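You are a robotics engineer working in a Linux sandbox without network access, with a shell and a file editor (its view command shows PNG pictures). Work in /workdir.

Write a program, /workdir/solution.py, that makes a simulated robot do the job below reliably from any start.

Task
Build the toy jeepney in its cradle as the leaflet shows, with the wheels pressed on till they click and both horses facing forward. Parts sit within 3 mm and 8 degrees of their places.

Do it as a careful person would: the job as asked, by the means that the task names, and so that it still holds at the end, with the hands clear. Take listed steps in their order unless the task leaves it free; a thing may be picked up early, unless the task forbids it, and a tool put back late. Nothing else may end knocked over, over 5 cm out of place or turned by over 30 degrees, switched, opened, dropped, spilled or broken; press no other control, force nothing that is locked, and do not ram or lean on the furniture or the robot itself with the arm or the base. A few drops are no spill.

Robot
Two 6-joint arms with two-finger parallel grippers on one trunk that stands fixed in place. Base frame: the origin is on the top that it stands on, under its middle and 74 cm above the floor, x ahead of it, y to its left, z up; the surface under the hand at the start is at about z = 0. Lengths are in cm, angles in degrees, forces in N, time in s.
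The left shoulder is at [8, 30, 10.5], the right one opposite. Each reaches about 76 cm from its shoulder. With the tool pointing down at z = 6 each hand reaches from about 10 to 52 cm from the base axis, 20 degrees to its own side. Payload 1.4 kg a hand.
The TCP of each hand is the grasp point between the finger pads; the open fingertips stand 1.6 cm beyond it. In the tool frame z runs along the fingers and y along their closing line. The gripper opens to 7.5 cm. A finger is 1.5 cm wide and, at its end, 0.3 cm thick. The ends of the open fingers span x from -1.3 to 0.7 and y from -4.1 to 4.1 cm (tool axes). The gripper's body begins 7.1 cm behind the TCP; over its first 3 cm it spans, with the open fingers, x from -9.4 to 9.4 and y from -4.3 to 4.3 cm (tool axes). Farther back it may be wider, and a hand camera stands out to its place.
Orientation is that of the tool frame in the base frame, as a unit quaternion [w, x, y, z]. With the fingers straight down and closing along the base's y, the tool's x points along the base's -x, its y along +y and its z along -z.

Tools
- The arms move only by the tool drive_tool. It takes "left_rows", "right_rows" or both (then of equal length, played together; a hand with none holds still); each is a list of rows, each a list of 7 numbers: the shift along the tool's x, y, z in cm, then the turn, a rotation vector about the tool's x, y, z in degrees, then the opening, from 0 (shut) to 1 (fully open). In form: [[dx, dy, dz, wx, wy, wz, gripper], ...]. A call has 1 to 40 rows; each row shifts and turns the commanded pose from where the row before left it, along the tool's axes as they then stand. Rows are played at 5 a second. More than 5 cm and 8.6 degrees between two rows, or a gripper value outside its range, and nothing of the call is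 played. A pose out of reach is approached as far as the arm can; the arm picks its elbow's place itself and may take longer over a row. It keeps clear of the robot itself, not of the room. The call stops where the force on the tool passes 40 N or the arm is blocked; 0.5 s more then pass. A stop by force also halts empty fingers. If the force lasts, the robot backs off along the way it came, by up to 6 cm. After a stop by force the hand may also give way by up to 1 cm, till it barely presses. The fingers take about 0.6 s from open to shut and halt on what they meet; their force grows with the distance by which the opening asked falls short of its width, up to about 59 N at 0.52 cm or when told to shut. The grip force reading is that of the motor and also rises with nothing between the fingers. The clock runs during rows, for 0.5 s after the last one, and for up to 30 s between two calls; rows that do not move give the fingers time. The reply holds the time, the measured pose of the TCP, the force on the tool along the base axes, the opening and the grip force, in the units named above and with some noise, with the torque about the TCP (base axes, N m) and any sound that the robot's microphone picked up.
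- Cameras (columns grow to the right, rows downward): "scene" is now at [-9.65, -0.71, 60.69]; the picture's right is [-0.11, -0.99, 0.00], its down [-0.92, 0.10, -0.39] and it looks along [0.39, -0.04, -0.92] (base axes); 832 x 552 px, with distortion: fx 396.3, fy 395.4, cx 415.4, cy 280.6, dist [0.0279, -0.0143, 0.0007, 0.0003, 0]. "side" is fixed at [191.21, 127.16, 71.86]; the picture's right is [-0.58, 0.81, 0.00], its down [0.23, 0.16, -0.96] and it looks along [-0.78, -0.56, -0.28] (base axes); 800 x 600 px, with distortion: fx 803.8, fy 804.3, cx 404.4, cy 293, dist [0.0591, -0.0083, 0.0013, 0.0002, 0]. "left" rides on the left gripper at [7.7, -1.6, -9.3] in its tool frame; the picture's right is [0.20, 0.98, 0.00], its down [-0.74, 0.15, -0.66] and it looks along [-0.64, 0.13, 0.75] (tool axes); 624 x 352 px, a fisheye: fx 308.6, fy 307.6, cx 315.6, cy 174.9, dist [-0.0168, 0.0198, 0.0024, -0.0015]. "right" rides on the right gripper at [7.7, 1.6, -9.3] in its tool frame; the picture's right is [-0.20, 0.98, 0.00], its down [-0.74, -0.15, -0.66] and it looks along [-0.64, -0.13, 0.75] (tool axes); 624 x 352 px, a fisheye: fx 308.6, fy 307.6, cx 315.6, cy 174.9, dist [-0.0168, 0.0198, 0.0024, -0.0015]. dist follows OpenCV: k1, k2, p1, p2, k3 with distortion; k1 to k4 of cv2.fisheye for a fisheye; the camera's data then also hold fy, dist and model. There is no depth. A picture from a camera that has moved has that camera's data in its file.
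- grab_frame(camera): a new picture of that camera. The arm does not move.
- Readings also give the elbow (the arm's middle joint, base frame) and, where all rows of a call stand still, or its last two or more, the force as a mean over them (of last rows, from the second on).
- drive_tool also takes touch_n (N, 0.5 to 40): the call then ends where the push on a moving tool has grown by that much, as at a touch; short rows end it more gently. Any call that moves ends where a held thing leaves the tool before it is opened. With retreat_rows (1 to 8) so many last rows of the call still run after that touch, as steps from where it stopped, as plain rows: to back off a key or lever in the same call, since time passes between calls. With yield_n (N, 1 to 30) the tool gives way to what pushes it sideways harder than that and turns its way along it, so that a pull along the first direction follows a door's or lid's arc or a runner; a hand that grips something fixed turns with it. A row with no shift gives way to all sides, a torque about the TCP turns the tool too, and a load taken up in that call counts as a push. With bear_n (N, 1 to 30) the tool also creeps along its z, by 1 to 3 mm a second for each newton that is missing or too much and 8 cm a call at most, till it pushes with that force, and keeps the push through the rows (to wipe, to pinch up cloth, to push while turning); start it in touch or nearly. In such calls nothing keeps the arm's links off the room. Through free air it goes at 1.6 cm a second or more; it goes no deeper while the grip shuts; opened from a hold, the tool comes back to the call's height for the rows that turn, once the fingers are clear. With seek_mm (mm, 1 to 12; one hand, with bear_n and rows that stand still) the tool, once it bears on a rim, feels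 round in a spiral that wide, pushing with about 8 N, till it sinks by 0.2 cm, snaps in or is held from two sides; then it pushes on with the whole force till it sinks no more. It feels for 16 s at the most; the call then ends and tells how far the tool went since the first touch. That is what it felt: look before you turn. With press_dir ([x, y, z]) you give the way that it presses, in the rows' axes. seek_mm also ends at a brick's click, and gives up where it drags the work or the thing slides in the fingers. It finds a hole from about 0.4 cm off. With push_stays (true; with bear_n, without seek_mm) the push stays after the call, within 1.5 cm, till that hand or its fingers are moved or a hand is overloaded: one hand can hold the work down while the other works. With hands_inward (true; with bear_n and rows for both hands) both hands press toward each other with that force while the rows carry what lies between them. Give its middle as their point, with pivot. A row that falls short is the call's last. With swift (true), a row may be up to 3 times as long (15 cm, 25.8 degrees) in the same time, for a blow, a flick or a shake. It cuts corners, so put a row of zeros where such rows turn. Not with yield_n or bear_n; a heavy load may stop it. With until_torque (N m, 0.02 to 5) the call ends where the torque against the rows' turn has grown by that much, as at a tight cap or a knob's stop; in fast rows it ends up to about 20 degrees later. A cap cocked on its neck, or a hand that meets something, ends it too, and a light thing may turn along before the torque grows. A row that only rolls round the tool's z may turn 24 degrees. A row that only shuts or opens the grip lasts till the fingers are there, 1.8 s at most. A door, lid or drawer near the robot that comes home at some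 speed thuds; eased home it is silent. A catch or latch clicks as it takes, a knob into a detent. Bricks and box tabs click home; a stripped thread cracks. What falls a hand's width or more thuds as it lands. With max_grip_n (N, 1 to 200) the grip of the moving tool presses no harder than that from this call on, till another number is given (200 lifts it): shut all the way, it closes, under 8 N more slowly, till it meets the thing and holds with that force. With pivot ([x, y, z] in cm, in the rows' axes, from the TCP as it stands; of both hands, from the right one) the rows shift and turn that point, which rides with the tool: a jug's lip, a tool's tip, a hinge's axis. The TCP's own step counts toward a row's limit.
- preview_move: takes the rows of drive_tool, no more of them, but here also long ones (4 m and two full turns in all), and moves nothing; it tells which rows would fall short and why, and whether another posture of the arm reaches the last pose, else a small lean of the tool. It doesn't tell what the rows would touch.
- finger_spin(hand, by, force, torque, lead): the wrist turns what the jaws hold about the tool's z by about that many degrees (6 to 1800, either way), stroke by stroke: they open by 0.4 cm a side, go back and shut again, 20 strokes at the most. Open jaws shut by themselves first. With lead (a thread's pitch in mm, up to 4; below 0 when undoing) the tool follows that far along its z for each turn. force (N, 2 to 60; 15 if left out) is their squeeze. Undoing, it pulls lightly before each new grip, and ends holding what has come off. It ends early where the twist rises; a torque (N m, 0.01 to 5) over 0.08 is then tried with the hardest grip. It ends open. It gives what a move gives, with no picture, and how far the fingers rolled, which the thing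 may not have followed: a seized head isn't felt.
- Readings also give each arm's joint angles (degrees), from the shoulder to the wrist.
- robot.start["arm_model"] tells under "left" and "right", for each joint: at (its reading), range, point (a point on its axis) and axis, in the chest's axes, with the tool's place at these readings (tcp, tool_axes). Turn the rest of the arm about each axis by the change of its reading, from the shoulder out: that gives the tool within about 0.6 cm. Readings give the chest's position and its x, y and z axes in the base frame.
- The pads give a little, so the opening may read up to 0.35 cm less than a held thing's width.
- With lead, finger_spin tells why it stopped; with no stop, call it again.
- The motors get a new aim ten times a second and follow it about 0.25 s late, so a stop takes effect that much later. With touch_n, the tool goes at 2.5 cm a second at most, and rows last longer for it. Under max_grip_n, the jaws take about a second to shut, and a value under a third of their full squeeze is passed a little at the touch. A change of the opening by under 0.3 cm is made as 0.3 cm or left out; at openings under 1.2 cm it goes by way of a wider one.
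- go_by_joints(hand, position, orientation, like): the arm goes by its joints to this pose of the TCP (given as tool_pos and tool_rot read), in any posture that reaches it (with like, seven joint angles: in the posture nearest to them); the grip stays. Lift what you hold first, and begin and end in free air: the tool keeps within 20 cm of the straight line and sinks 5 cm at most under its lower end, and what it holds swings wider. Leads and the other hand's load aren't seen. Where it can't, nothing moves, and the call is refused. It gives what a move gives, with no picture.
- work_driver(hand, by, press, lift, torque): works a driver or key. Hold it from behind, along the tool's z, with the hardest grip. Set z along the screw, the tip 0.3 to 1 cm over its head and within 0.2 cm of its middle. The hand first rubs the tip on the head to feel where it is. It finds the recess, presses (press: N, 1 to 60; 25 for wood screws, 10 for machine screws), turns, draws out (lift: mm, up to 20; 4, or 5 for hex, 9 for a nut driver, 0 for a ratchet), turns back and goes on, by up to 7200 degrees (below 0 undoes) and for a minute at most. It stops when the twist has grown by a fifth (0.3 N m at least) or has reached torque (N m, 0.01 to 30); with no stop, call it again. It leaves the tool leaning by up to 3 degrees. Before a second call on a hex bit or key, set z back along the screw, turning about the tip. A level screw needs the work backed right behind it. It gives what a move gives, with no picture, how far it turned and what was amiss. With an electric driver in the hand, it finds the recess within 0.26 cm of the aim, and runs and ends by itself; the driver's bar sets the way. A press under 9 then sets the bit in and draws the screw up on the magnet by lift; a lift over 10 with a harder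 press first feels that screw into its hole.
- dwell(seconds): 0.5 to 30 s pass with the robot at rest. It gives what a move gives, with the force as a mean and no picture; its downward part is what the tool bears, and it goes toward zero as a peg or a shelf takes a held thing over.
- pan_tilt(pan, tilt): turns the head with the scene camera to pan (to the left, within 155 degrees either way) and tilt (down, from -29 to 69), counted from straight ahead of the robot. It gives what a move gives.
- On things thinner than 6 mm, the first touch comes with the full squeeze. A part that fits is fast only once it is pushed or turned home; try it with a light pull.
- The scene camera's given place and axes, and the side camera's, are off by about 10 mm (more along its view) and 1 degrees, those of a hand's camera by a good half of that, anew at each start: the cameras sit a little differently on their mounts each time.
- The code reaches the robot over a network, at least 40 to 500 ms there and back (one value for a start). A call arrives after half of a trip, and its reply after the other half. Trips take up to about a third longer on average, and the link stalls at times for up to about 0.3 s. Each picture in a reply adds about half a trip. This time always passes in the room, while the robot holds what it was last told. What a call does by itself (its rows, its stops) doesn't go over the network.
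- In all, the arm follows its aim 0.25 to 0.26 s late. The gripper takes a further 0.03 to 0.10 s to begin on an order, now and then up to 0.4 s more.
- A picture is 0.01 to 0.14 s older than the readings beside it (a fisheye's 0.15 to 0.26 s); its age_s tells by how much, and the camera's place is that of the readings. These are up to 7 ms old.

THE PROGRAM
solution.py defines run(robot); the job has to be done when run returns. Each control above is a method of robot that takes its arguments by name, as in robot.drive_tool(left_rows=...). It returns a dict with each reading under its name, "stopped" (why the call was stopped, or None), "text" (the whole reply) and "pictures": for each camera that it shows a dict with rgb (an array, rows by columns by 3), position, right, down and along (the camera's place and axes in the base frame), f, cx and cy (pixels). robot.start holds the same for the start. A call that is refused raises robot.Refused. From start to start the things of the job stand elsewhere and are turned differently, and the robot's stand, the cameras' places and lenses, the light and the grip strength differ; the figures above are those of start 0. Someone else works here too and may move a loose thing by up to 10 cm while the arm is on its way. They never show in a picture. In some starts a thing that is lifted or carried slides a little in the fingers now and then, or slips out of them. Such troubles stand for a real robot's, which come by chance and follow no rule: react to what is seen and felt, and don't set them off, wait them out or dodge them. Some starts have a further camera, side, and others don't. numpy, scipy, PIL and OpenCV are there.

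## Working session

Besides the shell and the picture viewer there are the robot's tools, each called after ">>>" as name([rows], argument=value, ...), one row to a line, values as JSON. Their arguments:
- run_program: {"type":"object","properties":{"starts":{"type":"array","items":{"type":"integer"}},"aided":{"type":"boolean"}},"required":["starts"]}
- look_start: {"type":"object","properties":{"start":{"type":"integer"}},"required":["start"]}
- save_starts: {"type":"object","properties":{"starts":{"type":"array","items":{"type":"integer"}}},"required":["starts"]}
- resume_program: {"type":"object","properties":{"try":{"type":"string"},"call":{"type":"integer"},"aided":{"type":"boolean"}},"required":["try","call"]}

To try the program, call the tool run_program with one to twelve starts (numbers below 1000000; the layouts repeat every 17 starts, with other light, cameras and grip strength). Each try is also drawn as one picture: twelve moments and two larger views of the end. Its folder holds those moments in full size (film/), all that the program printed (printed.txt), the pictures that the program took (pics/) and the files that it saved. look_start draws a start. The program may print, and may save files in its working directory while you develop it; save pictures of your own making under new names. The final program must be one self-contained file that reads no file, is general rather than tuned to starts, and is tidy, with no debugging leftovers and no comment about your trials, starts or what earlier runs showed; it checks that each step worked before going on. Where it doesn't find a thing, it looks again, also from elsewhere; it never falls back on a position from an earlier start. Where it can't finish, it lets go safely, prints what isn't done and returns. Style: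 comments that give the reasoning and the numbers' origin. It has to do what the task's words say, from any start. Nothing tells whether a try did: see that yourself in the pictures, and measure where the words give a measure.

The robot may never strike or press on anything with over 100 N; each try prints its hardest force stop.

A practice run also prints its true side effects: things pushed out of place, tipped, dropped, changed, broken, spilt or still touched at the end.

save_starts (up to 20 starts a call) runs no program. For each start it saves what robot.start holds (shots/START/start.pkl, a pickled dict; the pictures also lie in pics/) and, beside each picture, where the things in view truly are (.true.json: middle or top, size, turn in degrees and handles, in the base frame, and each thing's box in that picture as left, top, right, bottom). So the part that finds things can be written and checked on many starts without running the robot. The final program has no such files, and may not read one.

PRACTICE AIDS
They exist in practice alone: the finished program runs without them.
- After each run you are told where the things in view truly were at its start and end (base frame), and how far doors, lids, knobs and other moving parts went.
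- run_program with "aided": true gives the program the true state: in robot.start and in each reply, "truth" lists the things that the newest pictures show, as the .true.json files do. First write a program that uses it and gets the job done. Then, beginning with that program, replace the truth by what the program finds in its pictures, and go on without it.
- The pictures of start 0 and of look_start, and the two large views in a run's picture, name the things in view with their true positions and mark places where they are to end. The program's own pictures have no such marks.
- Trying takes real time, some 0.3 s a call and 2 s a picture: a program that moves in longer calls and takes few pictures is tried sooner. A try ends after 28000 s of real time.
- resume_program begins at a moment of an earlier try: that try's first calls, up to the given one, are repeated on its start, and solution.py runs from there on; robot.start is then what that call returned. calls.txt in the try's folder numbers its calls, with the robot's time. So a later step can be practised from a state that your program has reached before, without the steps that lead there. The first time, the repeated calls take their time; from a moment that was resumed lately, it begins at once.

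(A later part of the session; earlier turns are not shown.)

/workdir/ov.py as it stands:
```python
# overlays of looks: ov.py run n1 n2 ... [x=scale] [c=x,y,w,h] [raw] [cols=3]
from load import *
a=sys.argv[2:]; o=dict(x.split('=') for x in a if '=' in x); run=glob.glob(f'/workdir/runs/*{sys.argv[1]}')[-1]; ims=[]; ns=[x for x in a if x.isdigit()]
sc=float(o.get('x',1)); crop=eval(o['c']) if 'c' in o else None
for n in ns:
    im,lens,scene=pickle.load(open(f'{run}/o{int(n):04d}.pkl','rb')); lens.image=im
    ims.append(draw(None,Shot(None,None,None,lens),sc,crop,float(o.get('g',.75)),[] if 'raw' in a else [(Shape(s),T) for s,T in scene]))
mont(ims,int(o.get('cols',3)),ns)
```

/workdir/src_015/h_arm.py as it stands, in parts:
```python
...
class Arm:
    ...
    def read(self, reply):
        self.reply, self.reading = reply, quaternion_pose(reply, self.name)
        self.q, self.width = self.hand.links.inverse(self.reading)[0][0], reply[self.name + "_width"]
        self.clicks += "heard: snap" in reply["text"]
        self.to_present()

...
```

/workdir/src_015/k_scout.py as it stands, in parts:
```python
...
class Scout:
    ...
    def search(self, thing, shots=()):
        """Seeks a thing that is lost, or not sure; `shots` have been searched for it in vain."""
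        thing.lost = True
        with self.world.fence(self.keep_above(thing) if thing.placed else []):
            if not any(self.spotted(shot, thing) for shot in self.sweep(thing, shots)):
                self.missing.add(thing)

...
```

```bash
cd /workdir && cat src/k_scout.py src/f_world.py
```

```text
# ----------------------------------------------------------------------------------------------
# Looking for things.
# ----------------------------------------------------------------------------------------------
FOLDED = np.array([-20, 88, 79, 0]) * DEG       # shoulder to swing, with the hand high and near its foot
IN_SLOT = spread((0.08, 0.08, 0.02), (1, 1, 2))


class Scout:
    """The arms, all the things, and the ways of finding out where these are."""

    def __init__(self, robot):
        self.world = World(robot.start)
        self.arms = {hand: Arm(robot, self.world, hand) for hand in self.world.hands.values()}
        self.left, self.right = self.arms.values()
        self.chassis = self.world.add("chassis")
        self.boards = {side: self.world.add(name + " board") for side, name in ((1, "left"), (-1, "right"))}
        self.leaflet = self.world.add("leaflet")
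        self.missing = {self.leaflet}       # not worth another search until they are needed
        self.loose = [self.world.add(kind) for kind in ("roof", "bonnet", "bench", "bench", "sign")]
        self.roof, self.bonnet, *self.benches, self.sign = self.loose
        # The sign's slot in the right board is empty.
        self.stock = {side: [] for side in SIDES}
        for side, board in self.boards.items():
            for kind, T, _ in board_slots(side)[:5 if side > 0 else 4]:
                self.stock[side].append(self.world.add(kind))
                self.stock[side][-1].put(board, T, IN_SLOT)

    def survey(self):
        """The left camera sweeps the table from high up, and all things are sought in its pictures.
        The fingers show in them too, open and nearly shut, which tells how the camera sits."""
        world, shots = self.world, []
        for arm in (self.right, self.left):
            with contextlib.suppress(Setback):
                arm.travel(np.r_[arm.q[0], FOLDED, arm.q[5]])
        for slew in (78, 56, 34, 12, -10, -32, -54, -72):
            with contextlib.suppress(Setback):
                self.left.travel(np.array([slew, -18, 84, 80, 10, 95]) * DEG, OPEN if slew > 20 else 1.2)
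            shots.append(self.left.shoot())
        for k in (2, 3, 1, 4):
            world.track(shots[k], self.left.hand)
        things = (self.chassis, *self.boards.values(), self.leaflet, *self.loose)
        sure = {thing: self.find_in(shots, thing) > 0.5 for thing in things}
        sure[self.sign] &= any(world.read_sign(shot, self.sign) for shot in shots if self.sign.known)
        for arm in self.arms.values():
            arm.to_present()
            arm.hand.parking = self.parking(arm)
        for thing in things:
            if not sure[thing] and thing not in self.missing:
                with contextlib.suppress(Setback):
                    self.search(thing, () if thing.known else shots)
        if self.chassis.known and not self.leaflet.known:
            with contextlib.suppress(Setback):
                self.find_in([self.view(apply(self.chassis.pose, (15, 0, 10)))], self.leaflet)

    def parking(self, arm):
        """A folded posture, to which the arm can swing freely, that points away from all the work.
        If there is room, the upper arm stands upright, lest its elbow be in the other arm's way."""
        q = np.array([np.r_[slew, FOLDED, 0] for slew in np.arange(-135, 136, 15) * DEG])
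        work = np.array([thing.pose[:3, 3] for thing in self.world.things if thing.known] +
                        [other.links.foot for other in self.arms if other is not arm.hand])
        away = cKDTree(work).query(arm.hand.links.forward(q)[0][:, :3, 3] * (1, 1, 0))[0]
        space = Space(self.world, arm.hand, OPEN)
        clear, now = space.clearance(q), np.abs(q[:, 0] - arm.q[0]).argmin()
        tightest = np.array([clear[min(k, now):max(k, now) + 1].min() for k in range(len(q))])
        folded = q[np.argmax(np.minimum(away, 35) + 10 * tightest - np.abs(q[:, 0]))]
        upright = folded + np.array([0, 22, -14, 0, 0, 0]) * DEG
        return upright if space.clearance(upright)[0] > 3.5 else folded

    def use(self, hand):
        """Gives the arm of that hand, with the other one out of its way."""
        for other in self.arms.values():
            if other.hand is not hand and np.abs(other.q - other.hand.parking).max() > 0.1:
                other.travel(other.hand.parking)
        return self.arms[hand]

    def find_in(self, shots, thing, near=None):
        """Seeks a thing afresh in these pictures, anywhere or near a place. Gives the score."""
        side = next((side for side, board in self.boards.items() if board is thing), 0)

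        def where(place):
            if self.chassis.known:      # the boards flank it, and the leaflet stands behind it
                x, y, _ = apply(inv(self.chassis.pose), [*place, 0])
                if side * y < 0 or (thing is self.leaflet and np.hypot(x - 30, y) > 25):
                    return False
            return near is None or np.linalg.norm(place - near[:2]) < 16
        # A board is sought together with its wheels and panel, which tell its ends apart.
        carried = [solid for part in self.world.things if part.holder is thing and part.kind in ("wheel", "panel")
                   for solid in moved(part.shape.solids, part.local)]
        rests = [resting(thing.kind, turn) for turn in [(0, 0, 0), *TUMBLED.get(thing.kind, ())]]
        score = self.world.find(thing, shots, rests, Shape(thing.shape.solids + carried), where)
        if score and thing is self.leaflet and self.chassis.known and (inv(self.chassis.pose) @ thing.pose)[0, 0] < 0.9:
            thing.local, score = None, 0        # it has to face the jeepney
        if score and thing in self.loose and self.may_lean(thing):
            thing.loosen(spread((0.3, 0.3, 0.5), (8, 8, 2)))
        if score:
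            self.world.track_in(shots, thing)
        for arm in self.arms.values():
            arm.to_present()
        return score

    def may_lean(self, thing):
        """A thing that seems to touch another may lie on it."""
        skin = apply(thing.pose, thing.shape.skin)
        return gaps(skin, np.zeros(len(skin)), self.world.bodies([thing])).min() < 0.5

    def vantage(self, place, without=(), eyes=(), facing=None):
        """An arm and a posture with a clear view of the place, from elsewhere than these `eyes`,
        and if possible of a face with the normal `facing`."""
        options, bodies = [], self.world.bodies(without)
        aim = np.array([0, -np.sin(12 * DEG), np.cos(12 * DEG)])      # the fingers fill the lower half
        for hand, arm in self.arms.items():
            slew = np.arctan2(*(place - hand.links.foot)[1::-1])
            q = np.array([(slew, 0, np.pi / 2, (90 - lean) * DEG, 0, roll * DEG)
                          for lean in (-25, -5, 15, 35, 55) for roll in (-100, -60, -25, 0, 25, 60, 100)])
            cameras = np.tile(hand.links.forward(q)[0] @ hand.camera.local, (4, 1, 1))
            distance, sight = np.repeat([20, 25, 32, 42], len(q)), cameras[:, :3, :3] @ aim
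            cameras[:, :3, 3] = place - distance[:, None] * sight
            q, room = hand.postures(cameras @ inv(hand.camera.local))
            clear = Space(self.world, hand, OPEN, other_parked=True).clearance(q)
            hidden = cast([(shape, shift(-place) @ T) for shape, T in bodies], -sight)[0] < distance
            cost = distance / 8 + 5 * (1 + sight[:, 2]) + 0.4 * np.abs(q - arm.q).sum(1) + 20 * hidden
            cost += sum(6 * ramp(sight @ unit(place - eye), 0.8, 1) for eye in eyes)
            cost += 2 * (arm is self.right) + 10 * (arm.load is not None)
            cost += 0 if facing is None else 10 * ramp(np.abs(sight @ facing), 0.65, 0.3)
            options += [(cost[k], len(options) + k, arm, q[k]) for k in np.flatnonzero((room > 0.05) & (clear > 2.5))]
        if not options:
            raise Setback("no view of the place")
        return min(options, key=lambda option: option[0])[2:]

    def view(self, place, without=(), eyes=(), facing=None):
        arm, q = self.vantage(place, without, eyes, facing)
        self.use(arm.hand).travel(q, None if arm.load else OPEN)
        return arm.shoot()

    def study(self, shot, *things):
        """Follows the things and what holds them; tells for each whether it is where it should be.
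        The fingers and the jeepney so far serve as landmarks, the clearest first, as a scrap of an edge
        may be taken for its neighbour. Loose things close by are checked too: they may have been moved."""
        world, found = self.world, {}
        if shot.width > 0.3:        # shut fingers hide each other's edges
            world.track(shot, shot.hand)
        asked = [link for thing in things for link in thing.chain if link.known]
        distance = {thing: np.linalg.norm(thing.pose[:3, 3] - shot.hand.camera.pose[:3, 3])
                    for thing in world.things if thing.known and thing not in asked}
        marks = [thing for thing in distance if self.chassis in thing.chain[:-1] and thing.kind != "horse" and distance[thing] < 28]
        for thing in sorted(marks + [self.chassis] * self.chassis.known, key=lambda thing: -world.clearness(shot, thing)):
            found[thing] = world.follow(shot, thing) if thing is self.chassis else world.track(shot, thing)
        for thing in asked:
            if thing not in found:
                found[thing] = world.follow(shot, thing)
        for thing in distance:
            if thing.holder is None and thing not in (self.leaflet, self.chassis) and distance[thing] < 35:
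                thing.lost = world.follow(shot, thing) is False and distance[thing] < 28
        trace("look", self, shot, things, found)
        return found

    def look(self, arm, *things):
        return self.study(arm.shoot(), *things)

    def shown(self, shot, places):
        """Which of the places a picture shows, from near enough to find a small part there."""
        shot.hand.stand_at(shot.q, shot.width)
        seen, scene = apply(inv(shot.hand.camera.pose), places), self.world.scene(shot.hand)
        self.arms[shot.hand].to_present()
        distance = np.linalg.norm(seen, axis=1)
        return shot.view.shows(shot.view.project(seen), 25) & (distance < 55) & (cast(scene, unit(seen))[0] > distance - 2)

    def keep_above(self, thing):
        """A lost thing may be anywhere within 10 cm. The arms rise above all that room; it is given."""
        top = 7.5 if thing in self.boards.values() else 4.5
        fence = [(Shape([rod((0, 0), thing.shape.radius + 10, 2, 0, top, ANY)]), shift(thing.pose[:3, 3] * (1, 1, 0)))]
        for hand, arm in self.arms.items():
            space = Space(self.world, hand, OPEN)
            q = np.array([arm.q, *space.exits(arm.q)])
            centres, radii = arm_balls(hand, q, OPEN)
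            free = np.array([gaps(balls, radii, fence).min() > 1 for balls in centres])
            if not free[0] and (free & (space.clearance(q) > 1)).any():
                arm.travel(q[np.argmax(free & (space.clearance(q) > 1))])
        return fence

    def search(self, thing, shots=()):
        """Seeks a thing that is lost, or not sure; `shots` have been searched for it in vain."""
        thing.lost = True
        with self.world.fence(self.keep_above(thing) if thing.placed else []):
            if not any(self.spotted(shot, thing) for shot in self.sweep(thing, shots)):
                self.missing.add(thing)

    def sweep(self, thing, shots):
        """Pictures of where the thing was, from two sides, then of what none has shown, nearest first."""
        grid = np.array([(x, y, 1.5) for x in range(-25, 71, 6) for y in range(-45, 96, 6)])
        places = grid[self.world.on_table(grid, -12)]
        start = apply(thing.pose, thing.shape.centre) if thing.placed else places.mean(0)
        places = places[np.argsort(np.linalg.norm(places - start, axis=1))]
        unseen, eyes = np.ones(len(places), bool), []
        for shot in shots:
            unseen &= ~self.shown(shot, places)
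        for k in range(16):
            place = start if k < 2 and thing.placed else places[unseen.argmax()]
            unseen &= np.linalg.norm(places - place, axis=1) > 1
            try:
                shot = self.view(place, eyes=eyes[-1:])
            except Setback:
                continue
            eyes.append(shot.hand.camera.pose[:3, 3])
            unseen &= ~self.shown(shot, places)
            unseen |= not unseen.any()
            yield shot

    def spotted(self, shot, thing):
        """Whether the picture shows a lost thing: in its slot after all, or else somewhere else."""
        self.study(shot, *thing.chain[-2:-1])
        if thing.holder is not None:
            thing.lost = False
            if thing.known and self.world.follow(shot, thing):
                return True
        return bool(self.find_in([shot], thing)) and self.confirm(thing, shot)

    def confirm(self, thing, shot):
        """A find counts if it was seen well and whole, or else if a look from elsewhere bears it out.
        A sign has to be read: other yellow things look like it, and it may be upside down."""
        middle, eyes, is_sign = apply(thing.pose, thing.shape.centre), [shot.hand.camera.pose[:3, 3]], thing is self.sign
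        corners = apply(inv(shot.hand.camera.pose) @ thing.pose, thing.shape.skin)
        whole = shot.view.shows(shot.view.project(corners), 10).all() and np.linalg.norm(middle - eyes[0]) < 30
        well_seen = whole and self.world.match(shot, thing).score > 0.62
        if well_seen and not self.may_lean(thing) and (not is_sign or self.world.read_sign(shot, thing)):
            return True
        second = self.view(middle, [thing], eyes, thing.pose[:3, 0] if is_sign else None)
        enough = 0.45 if thing in self.boards.values() else 0.7     # a board's edges are faint
        as_expected = self.study(second, thing)[thing] and self.world.match(second, thing).score > enough
        if as_expected or self.find_in([second], thing, middle):
            well_seen &= bool(self.world.track(shot, thing))
            if is_sign and not any(self.world.read_sign(picture, thing) for picture in (second, shot)):
                thing.lost = not (well_seen and thing.pose[2, 2] > 0.8)
        for arm in self.arms.values():
            arm.to_present()
        return thing.known


# ----------------------------------------------------------------------------------------------
# The world: which things there are, finding them in pictures, and following them.
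# ----------------------------------------------------------------------------------------------
Shot = collections.namedtuple("Shot", "hand q width view")

KEY_COLOUR = {"leaflet": PAPER, "chassis": BLACK, "left board": WOOD, "right board": WOOD, "roof": BLUE,
              "bonnet": RED, "bench": GREEN, "sign": CREAM, "wheel": BLACK, "panel": YELLOW, "windscreen": RED,
              "horse": CHROME}
LOOK_ALIKE_TURNED = ("bench", "sign", "panel", "windscreen")     # by half a turn about z
ON_TABLE = spread((2, 2, 0.03), (0.2, 0.2, 12))
MODEL_ERROR = np.diag(spread(0.015, 0.1) ** 2)      # what no number of pictures averages out
SIZE_ERROR = 0.04       # cm; blur swells or shrinks an outline, which passes for a change of distance
NUDGED = [spread((0.25, 0.25, 0.1), (1, 1, 2)), spread((1, 1, 0.3), (3, 3, 10))]
SLID = [spread((0.3, 0.02, 0.3), (0.5, 6, 0.5)), spread((0.8, 0.05, 0.8), (2, 20, 2))]
GOOD_SCORE = 0.35
# Plain shapes fit on scraps of other things, so they have to fit better to count as found.
SCORE_TO_FIND = collections.defaultdict(lambda: 0.42, sign=0.62, bench=0.5, leaflet=0.55)


def quaternion_pose(reading, name):
    return pose(Rotation.from_quat(np.roll(reading[name + "_tool_rot"], -1)).as_matrix(), reading[name + "_tool_pos"])


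class World:
    def __init__(self, start):
        self.belief, self.things, self.hands, self.fenced_off = Belief(), [], {}, []
        for name in ("left", "right"):
            hand = self.hands[name] = Hand(self.belief, start["arm_model"][name])
            picture = start["pictures"][name]
            axes = Rotation.from_matrix(np.c_[picture["right"], picture["down"], picture["along"]]).as_matrix()
            hand.name, hand.tints = name, []
            View(picture, hand.tints)
            hand.camera = Thing(self.belief, "camera")
            hand.camera.put(hand, inv(quaternion_pose(start, name)) @ pose(axes, picture["position"]), spread(0.5, 0.6))
        self.fixtures = [(POLE, np.eye(4))] + [(FOOT, shift(hand.links.foot)) for hand in self.hands.values()]

    def add(self, kind):
        self.things.append(Thing(self.belief, kind))
        return self.things[-1]

    def bodies(self, without=()):
        return self.fixtures + [(t.shape, t.pose) for t in self.things if t.known and t not in without]

    def obstacles(self, without=()):
        """A thing that is lost may well be about where it was, so that place is shunned too."""
        things = [t for t in self.things if t.placed and not any(link in without for link in t.chain)]
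        return self.fixtures + self.fenced_off + [(t.shape, t.pose) for t in things]

    @contextlib.contextmanager
    def fence(self, bodies):
        """For a while, these count as obstacles too."""
        self.fenced_off = bodies
        try:
            yield
        finally:
            self.fenced_off = []

    def on_table(self, places, margin):
        """The table surely spans the outline round all that stands on it."""
        corners = np.vstack([apply(T, shape.skin) for shape, T in self.bodies()])
        outline = cv2.convexHull(corners[corners[:, 2] < 1.5, :2].astype(np.float32))
        return np.array([cv2.pointPolygonTest(outline, (float(x), float(y)), True) > margin for x, y, _ in places])

    def scene(self, hand, without=()):
        """All that the hand's camera may see, in its frame."""
        to_camera, mount = inv(hand.camera.pose), inv(hand.camera.local)
        own = [(SLIDES, mount)] + [(hand.shape, mount)] * (hand not in without)
        return own + [(shape, to_camera @ T) for shape, T in self.bodies(without)]

    def match(self, shot, thing, more_doubt=0):
        shot.hand.stand_at(shot.q, shot.width)
        T, rows = self.belief.between(shot.hand.camera, thing)
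        cov = self.belief.doubt(rows) + MODEL_ERROR + more_doubt
        sight = (thing.shape.centre - inv(T)[:3, 3]) * SIZE_ERROR / thing.shape.radius
        cov[:3, :3] += np.outer(sight, sight)
        scene = [(thing.shape, T)] + self.scene(shot.hand, [thing])
        match = Match(shot.view, scene, cov)
        match.rows, match.cov, match.scene = rows, cov, scene
        return match

    def track(self, shot, thing, match=None):
        """Corrects the belief by this picture. True if the thing is where it should be, False if
        it is not, None if the picture can't tell."""
        match = match or self.match(shot, thing)
        found = bool(match.score > GOOD_SCORE and match.surprise < 6)
        trace("track", self, shot, thing, match, found)
        if found:
            self.belief.learn(match.rows, match.cov, match.step, match.info)
            return True
        # A board that has been moved still covers most of its old place; its long edges decide.
        if thing in self.hands.values() or not match.length:
            return None
        gone = match.length > 250 if thing.kind.endswith("board") else presence(shot.view, match.scene) < 0.5
        return False if gone else None

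    def follow(self, shot, thing):
        """Tracks a thing that may have been nudged, or may have slid in the fingers. It takes a good
        view to make out that the chassis has moved in its cradle."""
        match = self.match(shot, thing)
        if match.length > 250 * (thing.kind == "chassis") and (match.score < 0.55 or match.surprise > 4):
            sigmas = SLID if isinstance(thing.holder, Hand) else NUDGED
            if thing.kind.endswith("board"):        # it stays level
                sigmas = [sigma * (1, 1, 0, 0, 0, 1) for sigma in sigmas]
            score, k = max((self.match(shot, thing, thing.noise(sigma)).score, k) for k, sigma in enumerate(sigmas))
            if score > max(0.45, match.score + (0.12 if match.surprise < 4 else -0.02)):
                thing.loosen(sigmas[k])
                match = None
        return self.track(shot, thing, match)

    def clearness(self, shot, thing):
        """The length (px) of the thing's edges that the picture should show."""
        shot.hand.stand_at(shot.q, shot.width)
        scene = [(thing.shape, inv(shot.hand.camera.pose) @ thing.pose)] + self.scene(shot.hand, [thing])
        return Edges(shot.view, scene, 3, most=60).length

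    def track_in(self, shots, thing):
        """Tracks a thing through the clearest of these pictures."""
        for shot in sorted(shots, key=lambda shot: -self.clearness(shot, thing))[:4]:
            self.track(shot, thing)

    def read_sign(self, shot, sign):
        """Whether the sign's word can be read; if it stands on its head, the belief is set right."""
        shot.hand.stand_at(shot.q, shot.width)
        upright, inverted = lettering(shot.view, inv(shot.hand.camera.pose) @ sign.pose)
        legible = max(upright, inverted) > 0.62 and abs(upright - inverted) > 0.1
        trace("read", upright, inverted)
        if legible and inverted > upright:
            sign.turn(pose(rot([np.pi, 0, 0]), 2 * sign.shape.centre))
        return legible

    def blobs(self, shot, thing):
        """Patches of the thing's colour that nothing known accounts for: (merit, place on the table)."""
        hand, view, stride = shot.hand, shot.view, 2
        hand.stand_at(shot.q, shot.width)
        camera, classes = hand.camera.pose, view.classes[0][::stride, ::stride]
        colour = KEY_COLOUR[thing.kind]
        mask = classes[..., TABLE] < 100 if colour == CHROME else classes[..., colour] > 150
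        if colour in (YELLOW, CREAM):
            mask &= classes[..., colour] > classes[..., WOOD]
        pixels = np.c_[columns, rows] * stride
        rays = view.rays(pixels)
        down = -(rays @ camera[2, :3])
        distance = (camera[2, 3] - thing.shape.centre[2]) / np.maximum(down, 1e-3)
        places = apply(camera, rays * distance[:, None])
        keep = np.flatnonzero(view.shows(pixels) & (np.linalg.norm(places[:, :2] - (25, 20), axis=1) < 85))
        expected = cast(self.scene(hand, [thing]), rays[keep])[2]
        taken = keep[(expected != TABLE) & ((expected != WOOD) | (colour in (WOOD, CHROME)))]
        known = np.zeros(mask.shape, np.uint8)      # with a rim, since known things are a little off
        known[rows[taken], columns[taken]] = 1
        keep = keep[cv2.dilate(known, np.ones((3, 3)))[rows[keep], columns[keep]] == 0]
        mask = np.zeros(mask.shape, np.uint8)
        mask[rows[keep], columns[keep]] = 1
        labels = cv2.connectedComponents(cv2.dilate(mask, np.ones((3, 3))))[1][rows[keep], columns[keep]]
        sides = np.sort(thing.shape.hi.max(0) - thing.shape.lo.min(0))
        for label in np.flatnonzero(np.bincount(labels) > 5):
            i = keep[labels == label]
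            share = (distance[i] ** 2).sum() * (stride / view.focal[0]) ** 2 / (sides[1] * sides[2])
            if 0.08 < share < 2.5:
                yield np.sqrt(len(i)) * min(share, 0.8, 0.8 / share), np.median(places[i, :2], axis=0)

    def fit_at(self, shot, thing, shape, place, rests):
        """The best match for a thing that lies near `place` in one of these ways, turned anyhow."""
        shot.hand.stand_at(shot.q, shot.width)
        others, rng, tries = self.scene(shot.hand, [thing]), np.random.default_rng(0), []
        (camera, by_camera), loose = shot.hand.camera.locate(), max(0.8, shape.radius / 5)
        for rest in rests:
            half_turn = thing.kind in LOOK_ALIKE_TURNED and rest[2, 2] > 0.9
            for yaw in np.arange(0, 180 if half_turn else 360, 30) * DEG:
                T = flat(*place, yaw) @ rest
                own = adjoint(pose(T[:3, :3].T))
                cov = own @ np.diag(spread((loose, loose, 0.1), (1, 1, 12)) ** 2) @ own.T
                cov += self.belief.doubt(adjoint(inv(T) @ camera) @ by_camera)
                step, merit, _ = rough_step(shot.view, [(shape, inv(camera) @ T)] + others, cov, rng)
                tries.append((merit, inv(camera) @ T @ twist(step), cov, rest))
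        matches = []
        for _, T, cov, rest in sorted(tries, key=lambda t: -t[0])[:4]:
            match = Match(shot.view, [(shape, T)] + others, cov / 3)
            T = camera @ match.pose @ inv(rest)
            eye, middle = camera[:3, 3], camera[:3] @ match.pose @ [*shape.centre, 1]
            middle = eye + (middle - eye) * (eye[2] - apply(rest, shape.centre)[2]) / (eye[2] - middle[2])
            match.shot, match.lying = shot, flat(*middle[:2], yaw_of(T)) @ rest
            matches.append(match)
        return max(matches, key=lambda match: match.evidence)

    def find(self, thing, shots, rests, shape=None, where=None):
        """Searches the pictures for a thing that lies on the table, at places that `where` allows.
        Gives the score of the find, or 0."""
        thing.lost = True
        blobs = [(merit, k, place) for k, shot in enumerate(shots) for merit, place in self.blobs(shot, thing)
                 if where is None or where(place)]
        matches = []
        for _, k, place in sorted(blobs, key=lambda blob: -blob[0])[:8]:
            matches.append(self.fit_at(shots[k], thing, shape or thing.shape, place, rests))
            trace("fit", self, shots[k], thing, matches[-1], place)
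            if sum(match.score > 0.5 for match in matches) > 1:
                break
        matches = [match for match in matches if match.score > SCORE_TO_FIND[thing.kind] and match.evidence > 1]
        best = max(matches, key=lambda match: match.evidence, default=None)
        if best is None:
            return 0
        thing.put(None, best.lying, ON_TABLE)
        best.shot.hand.stand_at(best.shot.q, best.shot.width)
        T, rows = self.belief.between(best.shot.hand.camera, thing)
        cov, info = self.belief.doubt(rows) + MODEL_ERROR, best.info / 4
        step = np.linalg.solve(np.linalg.inv(cov) + info, info @ untwist(inv(T) @ best.pose))
        self.belief.learn(rows, cov, step, info)
        return best.score
```

```bash
cd /workdir && cat > lk.sh <<'E'
# lk.sh RUN from to [width]: looks, LEFT, corners only
awk -v a=$2 -v b=$3 '$1+0>=a && $1+0<=b' $(ls -d runs/*$1)/log.txt | grep -E "look|LEFT|corners|WRONG|MOVE|SETB" | sed -E 's/ +/ /g; s/ [0-9.]+ [0-9.]+m / /; s/hand [0-9./]+, //; s/(left|right) board/brd/g; s/(wheel|bench|brd) [0-9./]+,? ?//g; s/windscreen/ws/g; s/chassis/ch/g' | cut -c1-${4:-210}
E
bash lk.sh 015_start87 476 503; python ov.py 015_start87 $(ls runs/015_start87/o0*.pkl | sed -E 's/.*o0*([0-9]+).pkl/\1/' | awk '$1>=480 && $1<=502') cols=3
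```

```text
 476 look ws! 0.32/1.1/130, ch 0.65/1.1/157, sign 0.87/1.2/75, bonnet 0.77/1.2/714, horse 0.63/1.0/51, || true -10.7 1.6 10.0 yaw 0 err 0.08 0.15 -0.09
 476 LEFT horse 0.05 0.08 0.08 | 0.3 0.6 0.9
 476 corners 0.22 0.23 0.17 0.18 0.04 0.08 0.13 | 0.23 0.23 0.27 0.27 0.09 0.16 0.17 | 0.06 0.07
 478 look panel! 0.22/2.3/332, ch 0.54/1.3/142, sign 0.63/0.2/73, roof 0.75/0.8/1465, || true 3.3 0.0 11.9 yaw 0 err -0.03 0.01 -0.13
 478 LEFT roof -0.08 0.02 -0.09 | 0.3 -0.9 -0.9
 480 look ch 0.41/1.4/335, sign 0.76/1.0/36, roof 0.65/1.3/1370 || true 3.3 0.0 11.9 yaw 0 err 0.00 -0.00 -0.09
 480 LEFT roof -0.05 0.00 -0.04 | 0.2 -0.7 -0.8
 480 corners -0.44 -0.36 0.13 0.21 0.03 -0.10 -0.12 | 0.20 0.20 0.20 0.20 0.05 0.04 0.03 | -0.06 -0.00
 482 look roof 0.61/1.2/955, bonnet 0.66/0.4/506, ch! 0.34/1.0/344, sign 0.83/1.8/115, ws 0.56/0.4/76, || true -4.4 0.0 7.9 yaw 0 err -0.04 -0.04 -0.10
 482 LEFT ws -0.05 -0.05 -0.06 | -0.3 0.5 -0.5
 482 corners -0.10 -0.19 -0.11 -0.20 -0.04 0.07 -0.07 | 0.49 0.48 0.48 0.49 0.16 0.23 0.10 | -0.03 -0.04
 484 look roof 0.76/1.3/839, ch 0.41/0.3/137, sign 0.59/1.2/87, panel! 0.31/0.8/69, bonnet 0.70/0.5/538, || true -8.7 -0.1 6.8 yaw 0 err -0.24 0.08 -0.06
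 484 LEFT bonnet -0.08 0.01 -0.04 | 0.0 0.1 -0.3
 484 corners -0.08 -0.08 -0.11 -0.11 0.00 0.01 -0.04 | 0.38 0.38 0.37 0.36 0.06 0.13 0.07 | -0.08 0.01
 486 look roof 0.75/1.0/1411, ch! 0.30/0.7/332, sign 0.76/0.9/69, panel! 0.31/0.5/430, || true 4.2 -3.5 7.9 yaw 0 err -0.06 -0.06 -0.04
 486 LEFT panel -0.08 0.01 -0.01 | -0.4 0.2 0.3
 488 look roof 0.59/1.2/1276, ch! 0.29/1.3/526, bonnet 0.58/1.5/396, ws 0.70/0.5/35, panel 0.41/1.0/560, || true 4.2 -3.5 7.9 yaw 0 err 0.04 -0.18 0.06
 488 LEFT panel 0.04 0.07 0.10 | 3.1 -0.1 0.1
 488 corners 0.20 0.29 0.24 0.34 0.44 -0.01 0.01 | 0.56 0.57 0.34 0.34 0.13 0.11 0.08 | 0.04 -0.10
 491 look roof 0.55/2.3/1258, ch! 0.29/1.6/724, wheel! 0.24/1.2/237, panel! 0.02/0.6/263, bench! 0.02/0.3/207, ws! 0.24/0.3/43, sign 0.39/1.0/67, panel 0.62/0.6/977, || true 4.2 -3.5 7.9 yaw 0 err 0.03 -0.17 0.
 491 LEFT panel 0.02 0.09 0.06 | 3.2 0.0 0.1
 491 corners 0.14 0.24 0.11 0.21 0.46 0.00 0.01 | 0.18 0.19 0.20 0.20 0.10 0.05 0.05 | 0.02 -0.08
 494 look roof 0.74/1.4/1500, bonnet 0.70/1.7/445, ch 0.52/0.8/366, sign 0.70/0.8/37, panel! 0.28/0.9/410 || true 4.2 3.6 7.9 yaw 0 err -0.02 0.00 -0.04
 494 LEFT panel -0.03 0.06 0.00 | 0.0 -0.0 -0.1
 497 look roof 0.55/1.8/1093, panel 0.62/1.6/835, ch! 0.28/2.6/541, wheel! 0.19/1.9/386, bench! 0.01/0.1/115, sign! 0.08/0.9/100, ws! 0.10/0.7/20, panel! 0.09/1.5/421, || true 4.2 3.6 7.9 yaw 0 err -0.02 0.00 -
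 497 LEFT panel -0.03 0.06 0.00 | 0.0 -0.0 -0.1
 499 look roof 0.65/1.5/1224, panel 0.63/1.3/858, ch! 0.35/2.6/511, wheel! 0.25/1.4/338, bonnet 0.56/1.6/220, ws 0.40/1.0/49, sign! 0.10/0.1/27, panel! 0.06/2.3/253, || true 4.2 3.6 7.9 yaw 0 err -0.02 0.00 -0.
 499 LEFT panel -0.03 0.06 0.00 | 0.0 -0.0 -0.1
 499 WRONG panel
 502 look roof 0.70/1.6/1612, ch 0.37/1.1/502, bonnet 0.70/1.7/424, sign 0.59/1.1/21 || true 0.0 0.0 3.8 yaw 0 err 0.00 -0.00 -0.99
```

View /workdir/v/m.jpg

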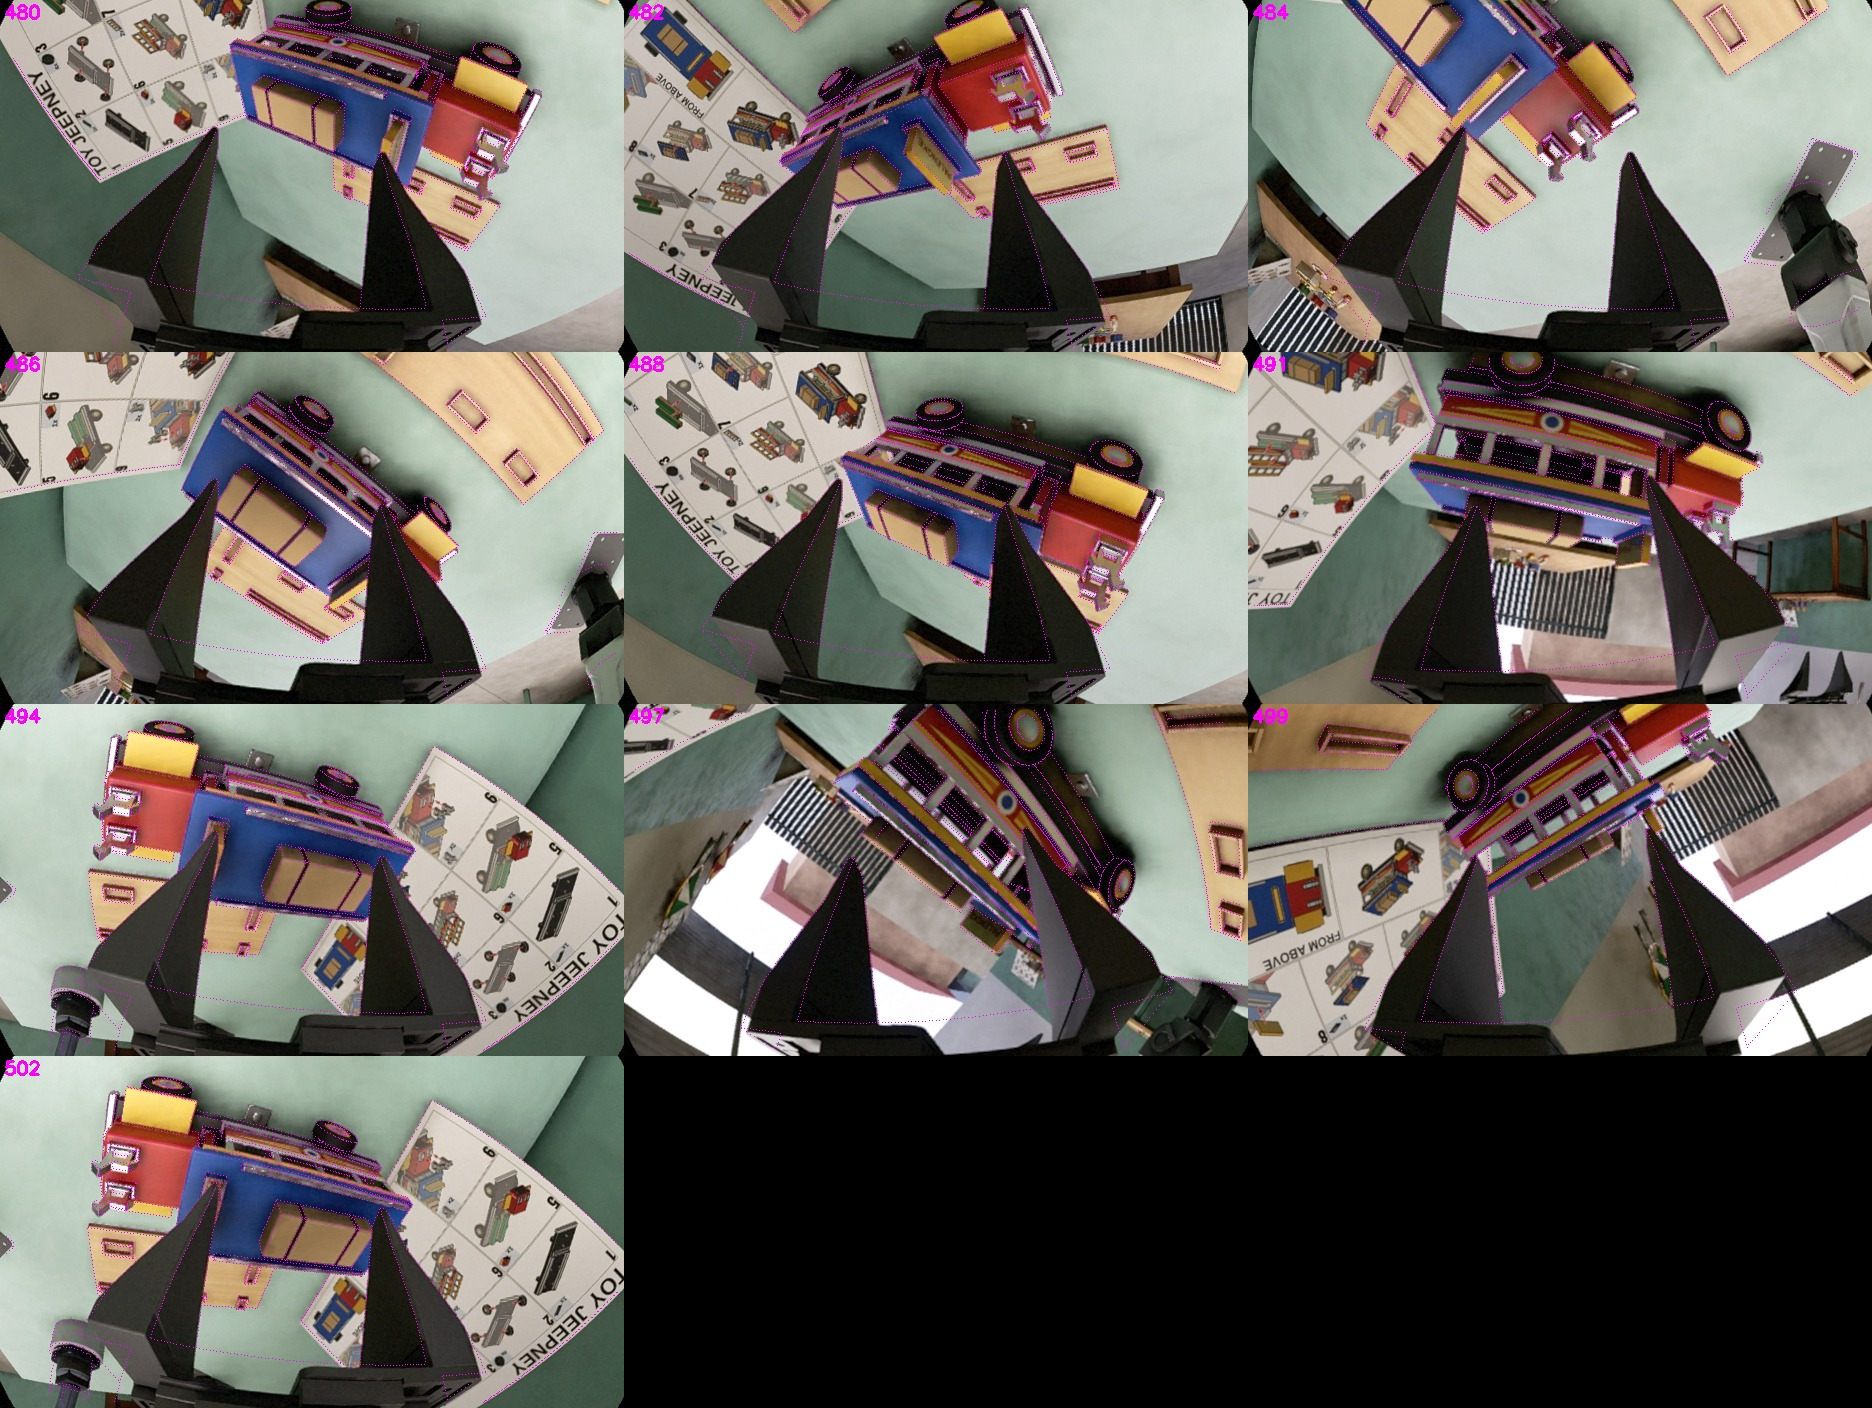

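```bash
cd /workdir && cat > t71.py <<'E'
# gauges vs truth: t71.py RUN kind
import sys,glob,re
run,kind=sys.argv[1:3]
for d in sorted(glob.glob(f'runs/{run}_start*')):
    L=open(d+'/log.txt').read().split('\n'); out=[]; ph='f'
    for i,l in enumerate(L):
        if ' MOVE ' in l: mv=l.split()[4]; last=int(l.split()[0])
        if f'LEFT {kind}' in l and 'corners' in L[i+1]:
            lk=L[i-1]; m=re.search(r'true (\S+) (\S+) (\S+) yaw (\S+) err (\S+) (\S+) (\S+)',lk); c=L[i+1].split('corners')[1].split('|'); g=[float(x) for x in c[0].split()]; s=[float(x) for x in c[1].split()]; a=c[2].split()
            nx=next((x for x in L[i+2:i+3]),''); bad='X' if ('WRONG' in nx or 'SETBACK' in nx) else ' '
            out.append(f"{l.split()[0]}{bad}({a[0]},{a[1]}) g{max(map(abs,g)):.1f}±{max(s):.1f} T({m[1]},{m[2]},{m[3]})" if m else '')
    print(d[-8:],'; '.join(out))
E
python t71.py 015 roof
```

```text
start100 326 (-0.09,0.03) g0.1±0.1 T(3.3,0.1,11.9); 387 (-0.09,0.11) g0.0±0.2 T(3.3,0.1,11.9); 516 (-0.09,0.01) g0.2±0.1 T(3.2,0.0,11.9); 520 (-0.12,0.01) g0.2±0.2 T(3.2,0.0,11.9); 624 (-0.12,0.02) g0.2±0.1 T(3.2,0.0,11.9); 628 (-0.12,0.04) g0.2±0.2 T(3.2,0.0,11.9); 743 (-0.16,-0.00) g0.1±0.1 T(3.2,0.0,11.9); 746X(-0.18,-0.01) g0.1±0.1 T(3.2,0.0,11.9); 763 (0.04,-0.01) g0.2±0.1 T(3.3,0.0,11.9); 767 (0.06,0.02) g0.1±0.2 T(3.3,0.0,11.9); 874 (-0.11,-0.03) g0.2±0.1 T(3.2,0.0,11.9)
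start101 666 (0.00,-0.02) g0.5±0.2 T(3.4,0.0,11.9)
_start85 
_start87 413 (-0.03,-0.05) g0.2±0.2 T(3.3,-0.1,11.9); 480 (-0.06,-0.00) g0.4±0.2 T(3.3,0.0,11.9)
_start88 549 (-0.16,0.12) g0.1±0.2 T(3.2,0.1,11.9); 552X(-0.20,0.10) g0.1±0.1 T(3.2,0.1,11.9); 566 (-0.06,0.08) g0.1±0.1 T(3.2,0.1,11.9)
_start89 306 (-0.09,0.05) g0.1±0.2 T(3.3,-0.1,11.9); 377 (-0.13,0.06) g0.1±0.2 T(3.3,-0.1,11.9); 608 (0.27,-0.10) g1.7±0.1 T(3.7,-0.1,12.2); 611X(0.27,-0.11) g1.6±0.1 T(3.7,-0.1,12.2); 631 (0.01,0.00) g0.2±0.1 T(3.4,-0.0,11.9); 635 (0.04,0.03) g0.3±0.2 T(3.4,-0.0,11.9); 742 (-0.02,0.04) g0.2±0.1 T(3.3,0.1,11.9); 746 (0.00,0.10) g0.4±0.2 T(3.3,0.1,11.9); 853 (-0.06,-0.03) g0.1±0.1 T(3.3,-0.0,11.9); 857 (-0.08,0.02) g0.3±0.2 T(3.3,-0.0,11.9); 1015 (-0.07,0.05) g0.2±0.1 T(3.3,-0.0,11.9)
_start93 341 (-0.12,0.02) g0.1±0.2 T(3.2,0.1,11.9); 415 (-0.20,0.04) g0.5±0.2 T(3.2,0.1,11.9); 418X(-0.20,0.03) g0.3±0.1 T(3.2,0.1,11.9); 432 (-0.02,0.02) g0.2±0.2 T(3.3,0.1,11.9); 436 (-0.05,0.06) g0.3±0.2 T(3.3,0.1,11.9); 570 (-0.11,-0.02) g0.2±0.2 T(3.2,0.1,11.9); 574 (-0.15,0.01) g0.3±0.2 T(3.2,0.1,11.9); 577X(-0.16,0.00) g0.3±0.1 T(3.2,0.1,11.9); 593 (0.07,-0.04) g0.2±0.2 T(3.4,-0.0,11.9); 597 (0.06,-0.00) g0.3±0.2 T(3.4,-0.0,11.9); 702 (-0.10,0.04) g0.1±0.2 T(3.2,0.1,11.9); 706 (-0.15,0.05) g0.3±0.2 T(3.2,0.1,11.9); 709X(-0.14,0.06) g0.2±0.1 T(3.2,0.1,11.9); 723 (0.01,-0.05) g0.1±0.2 T(3.3,-0.1,11.9); 727 (-0.03,-0.05) g0.4±0.2 T(3.3,-0.1,11.9)
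_start94 365 (0.08,-0.02) g1.4±0.2 T(3.5,-0.1,12.2); 368X(0.09,-0.05) g1.4±0.1 T(3.5,-0.1,12.2); 392 (0.02,-0.04) g0.5±0.2 T(3.5,0.0,11.9)
_start95 
_start97 
_start98 334 (0.03,0.06) g0.1±0.2 T(3.4,0.1,11.9); 414 (0.03,0.04) g0.2±0.2 T(3.4,0.1,11.9); 596 (-0.13,0.09) g0.1±0.2 T(3.3,0.1,11.9); 599X(-0.14,0.06) g0.1±0.1 T(3.3,0.1,11.9); 612 (-0.01,0.05) g0.1±0.1 T(3.4,0.1,11.9); 616 (0.00,0.08) g0.3±0.2 T(3.4,0.1,11.9)
_start99 416 (0.08,0.00) g1.3±0.2 T(3.5,0.0,12.2); 418X(0.18,-0.01) g1.4±0.1 T(3.5,0.0,12.2); 442 (-0.10,-0.00) g0.2±0.2 T(3.3,0.1,11.9); 509 (-0.15,0.09) g0.3±0.2 T(3.3,0.1,11.9); 512X(-0.14,0.09) g0.2±0.1 T(3.3,0.1,11.9); 528 (-0.12,-0.04) g0.3±0.2 T(3.3,-0.1,11.9); 533 (-0.14,0.01) g0.3±0.2 T(3.3,-0.1,11.9); 536 (-0.12,0.01) g0.2±0.1 T(3.3,-0.1,11.9); 680 (-0.10,0.04) g0.2±0.2 T(3.2,0.1,11.9); 685 (-0.17,0.08) g0.4±0.2 T(3.2,0.1,11.9); 688X(-0.15,0.07) g0.2±0.1 T(3.2,0.1,11.9); 706 (-0.04,-0.02) g0.2±0.2 T(3.3,0.1,11.9); 711 (-0.09,0.01) g0.4±0.2 T(3.3,0.1,11.9); 797 (-0.13,-0.03) g0.2±0.2 T(3.2,-0.1,11.9); 802 (-0.21,-0.01) g0.3±0.2 T(3.2,-0.1,11.9); 805X(-0.19,-0.01) g0.2±0.1 T(3.2,-0.1,11.9); 822 (0.01,-0.08) g0.3±0.2 T(3.3,-0.1,11.9); 827 (-0.01,-0.08) g0.2±0.2 T(3.3,-0.1,11.9)
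```

```bash
cd /workdir && cat > ons.sh <<'E'
# ons.sh RUN a b : overlay numbers in range
ls runs/*$1/o[0-9]*.pkl | sed -E 's/.*o0*([0-9]+).pkl/\1/' | awk -v a=$2 -v b=$3 '$1>=a && $1<=b' | tr '\n' ' '
E
bash lk.sh 015_start88 328 362 170; grep -E "  fit horse" runs/015_start88/log.txt | head -20 | awk '{print $1,$6,$7,$8,$9}' | tr '\n' ';'; python ov.py 015_start88 $(bash ons.sh 015_start88 336 362) cols=3
```

```text
 328 look ws 0.64/1.1/332, ch 0.54/0.7/298, bonnet 0.71/0.4/874, || true -8.7 0.1 6.8 yaw 0 err -0.17 -0.03 -0.08
 328 LEFT bonnet -0.00 0.04 -0.06 | 0.0 -0.2 0.2
 328 corners -0.21 -0.21 -0.14 -0.13 0.00 -0.03 0.03 | 0.18 0.18 0.18 0.18 0.03 0.04 0.04 | -0.01 0.04
 328 MOVE horse left cost 11.5 grip -1.44 0.00 3.33 | 0.0 150.0 0.0 skew 0 0 0 to table
 330 look horse 0.53/1.8/53 || true 7.6 15.2 2.6 yaw 71 err 0.04 0.09 -0.08
 332 look horse 0.41/2.3/60 || true 7.6 15.2 2.6 yaw 71 err 0.09 0.01 -0.09
 338 look horse 0.38/1.2/51, || true 7.6 15.4 4.6 yaw 69 err 0.07 -0.05 -0.12
 340 look horse 0.44/0.5/41, || true -16.3 -34.5 4.7 yaw -51 err -0.02 0.06 -0.08
 347 look horse! 0.27/4.2/69, || true -16.4 -34.6 1.8 yaw -52 err -0.11 0.09 -0.07
 347 LEFT horse 0.00 -0.05 -0.02 | -0.3 -0.3 -0.2
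 349 look ch 0.64/0.2/41, horse! 0.23/3.7/86 || true -16.4 -34.6 1.8 yaw -52 err -0.11 0.09 -0.07
 349 LEFT horse 0.00 -0.05 -0.02 | -0.3 -0.3 -0.2
 351 look horse! 0.26/3.8/65, roof 0.50/1.0/352 || true -16.4 -34.6 1.8 yaw -52 err -0.11 0.09 -0.07
 351 LEFT horse -0.01 -0.05 -0.02 | -0.3 -0.3 -0.2
 353 look roof 0.49/1.7/358 
 355 look ch 0.45/0.4/290 
 357 look hand 0.75/0.4/715 
 360 look hand 0.81/0.5/668 
353 -23 -9 129 0.00/-0.0;353 12 38 35 0.00/-0.0;353 10 2 -178 0.00/-0.0;353 18 -9 -57 0.08/-1.5;355 41 12 33 0.15/-0.6;355 -8 3 23 0.02/-1.8;355 -19 -50 0 0.00/-0.0;355 18 -9 149 0.06/-1.5;355 12 5 -34 0.00/-0.0;357 -11 20 120 0.00/-0.0;357 -5 -5 94 0.03/-1.5;360 -6 4 -31 0.04/-1.7;360 19 -8 116 0.06/-1.3;360 11 2 -177 0.13/-0.9;363 -1 -28 39 0.00/-0.0;363 33 19 -175 0.11/-1.1;366 67 67 89 0.00/-0.0;366 40 35 112 0.00/-0.0;366 -1 24 60 0.03/-2.1;369 -25 -6 51 0.01/-1.6;
```

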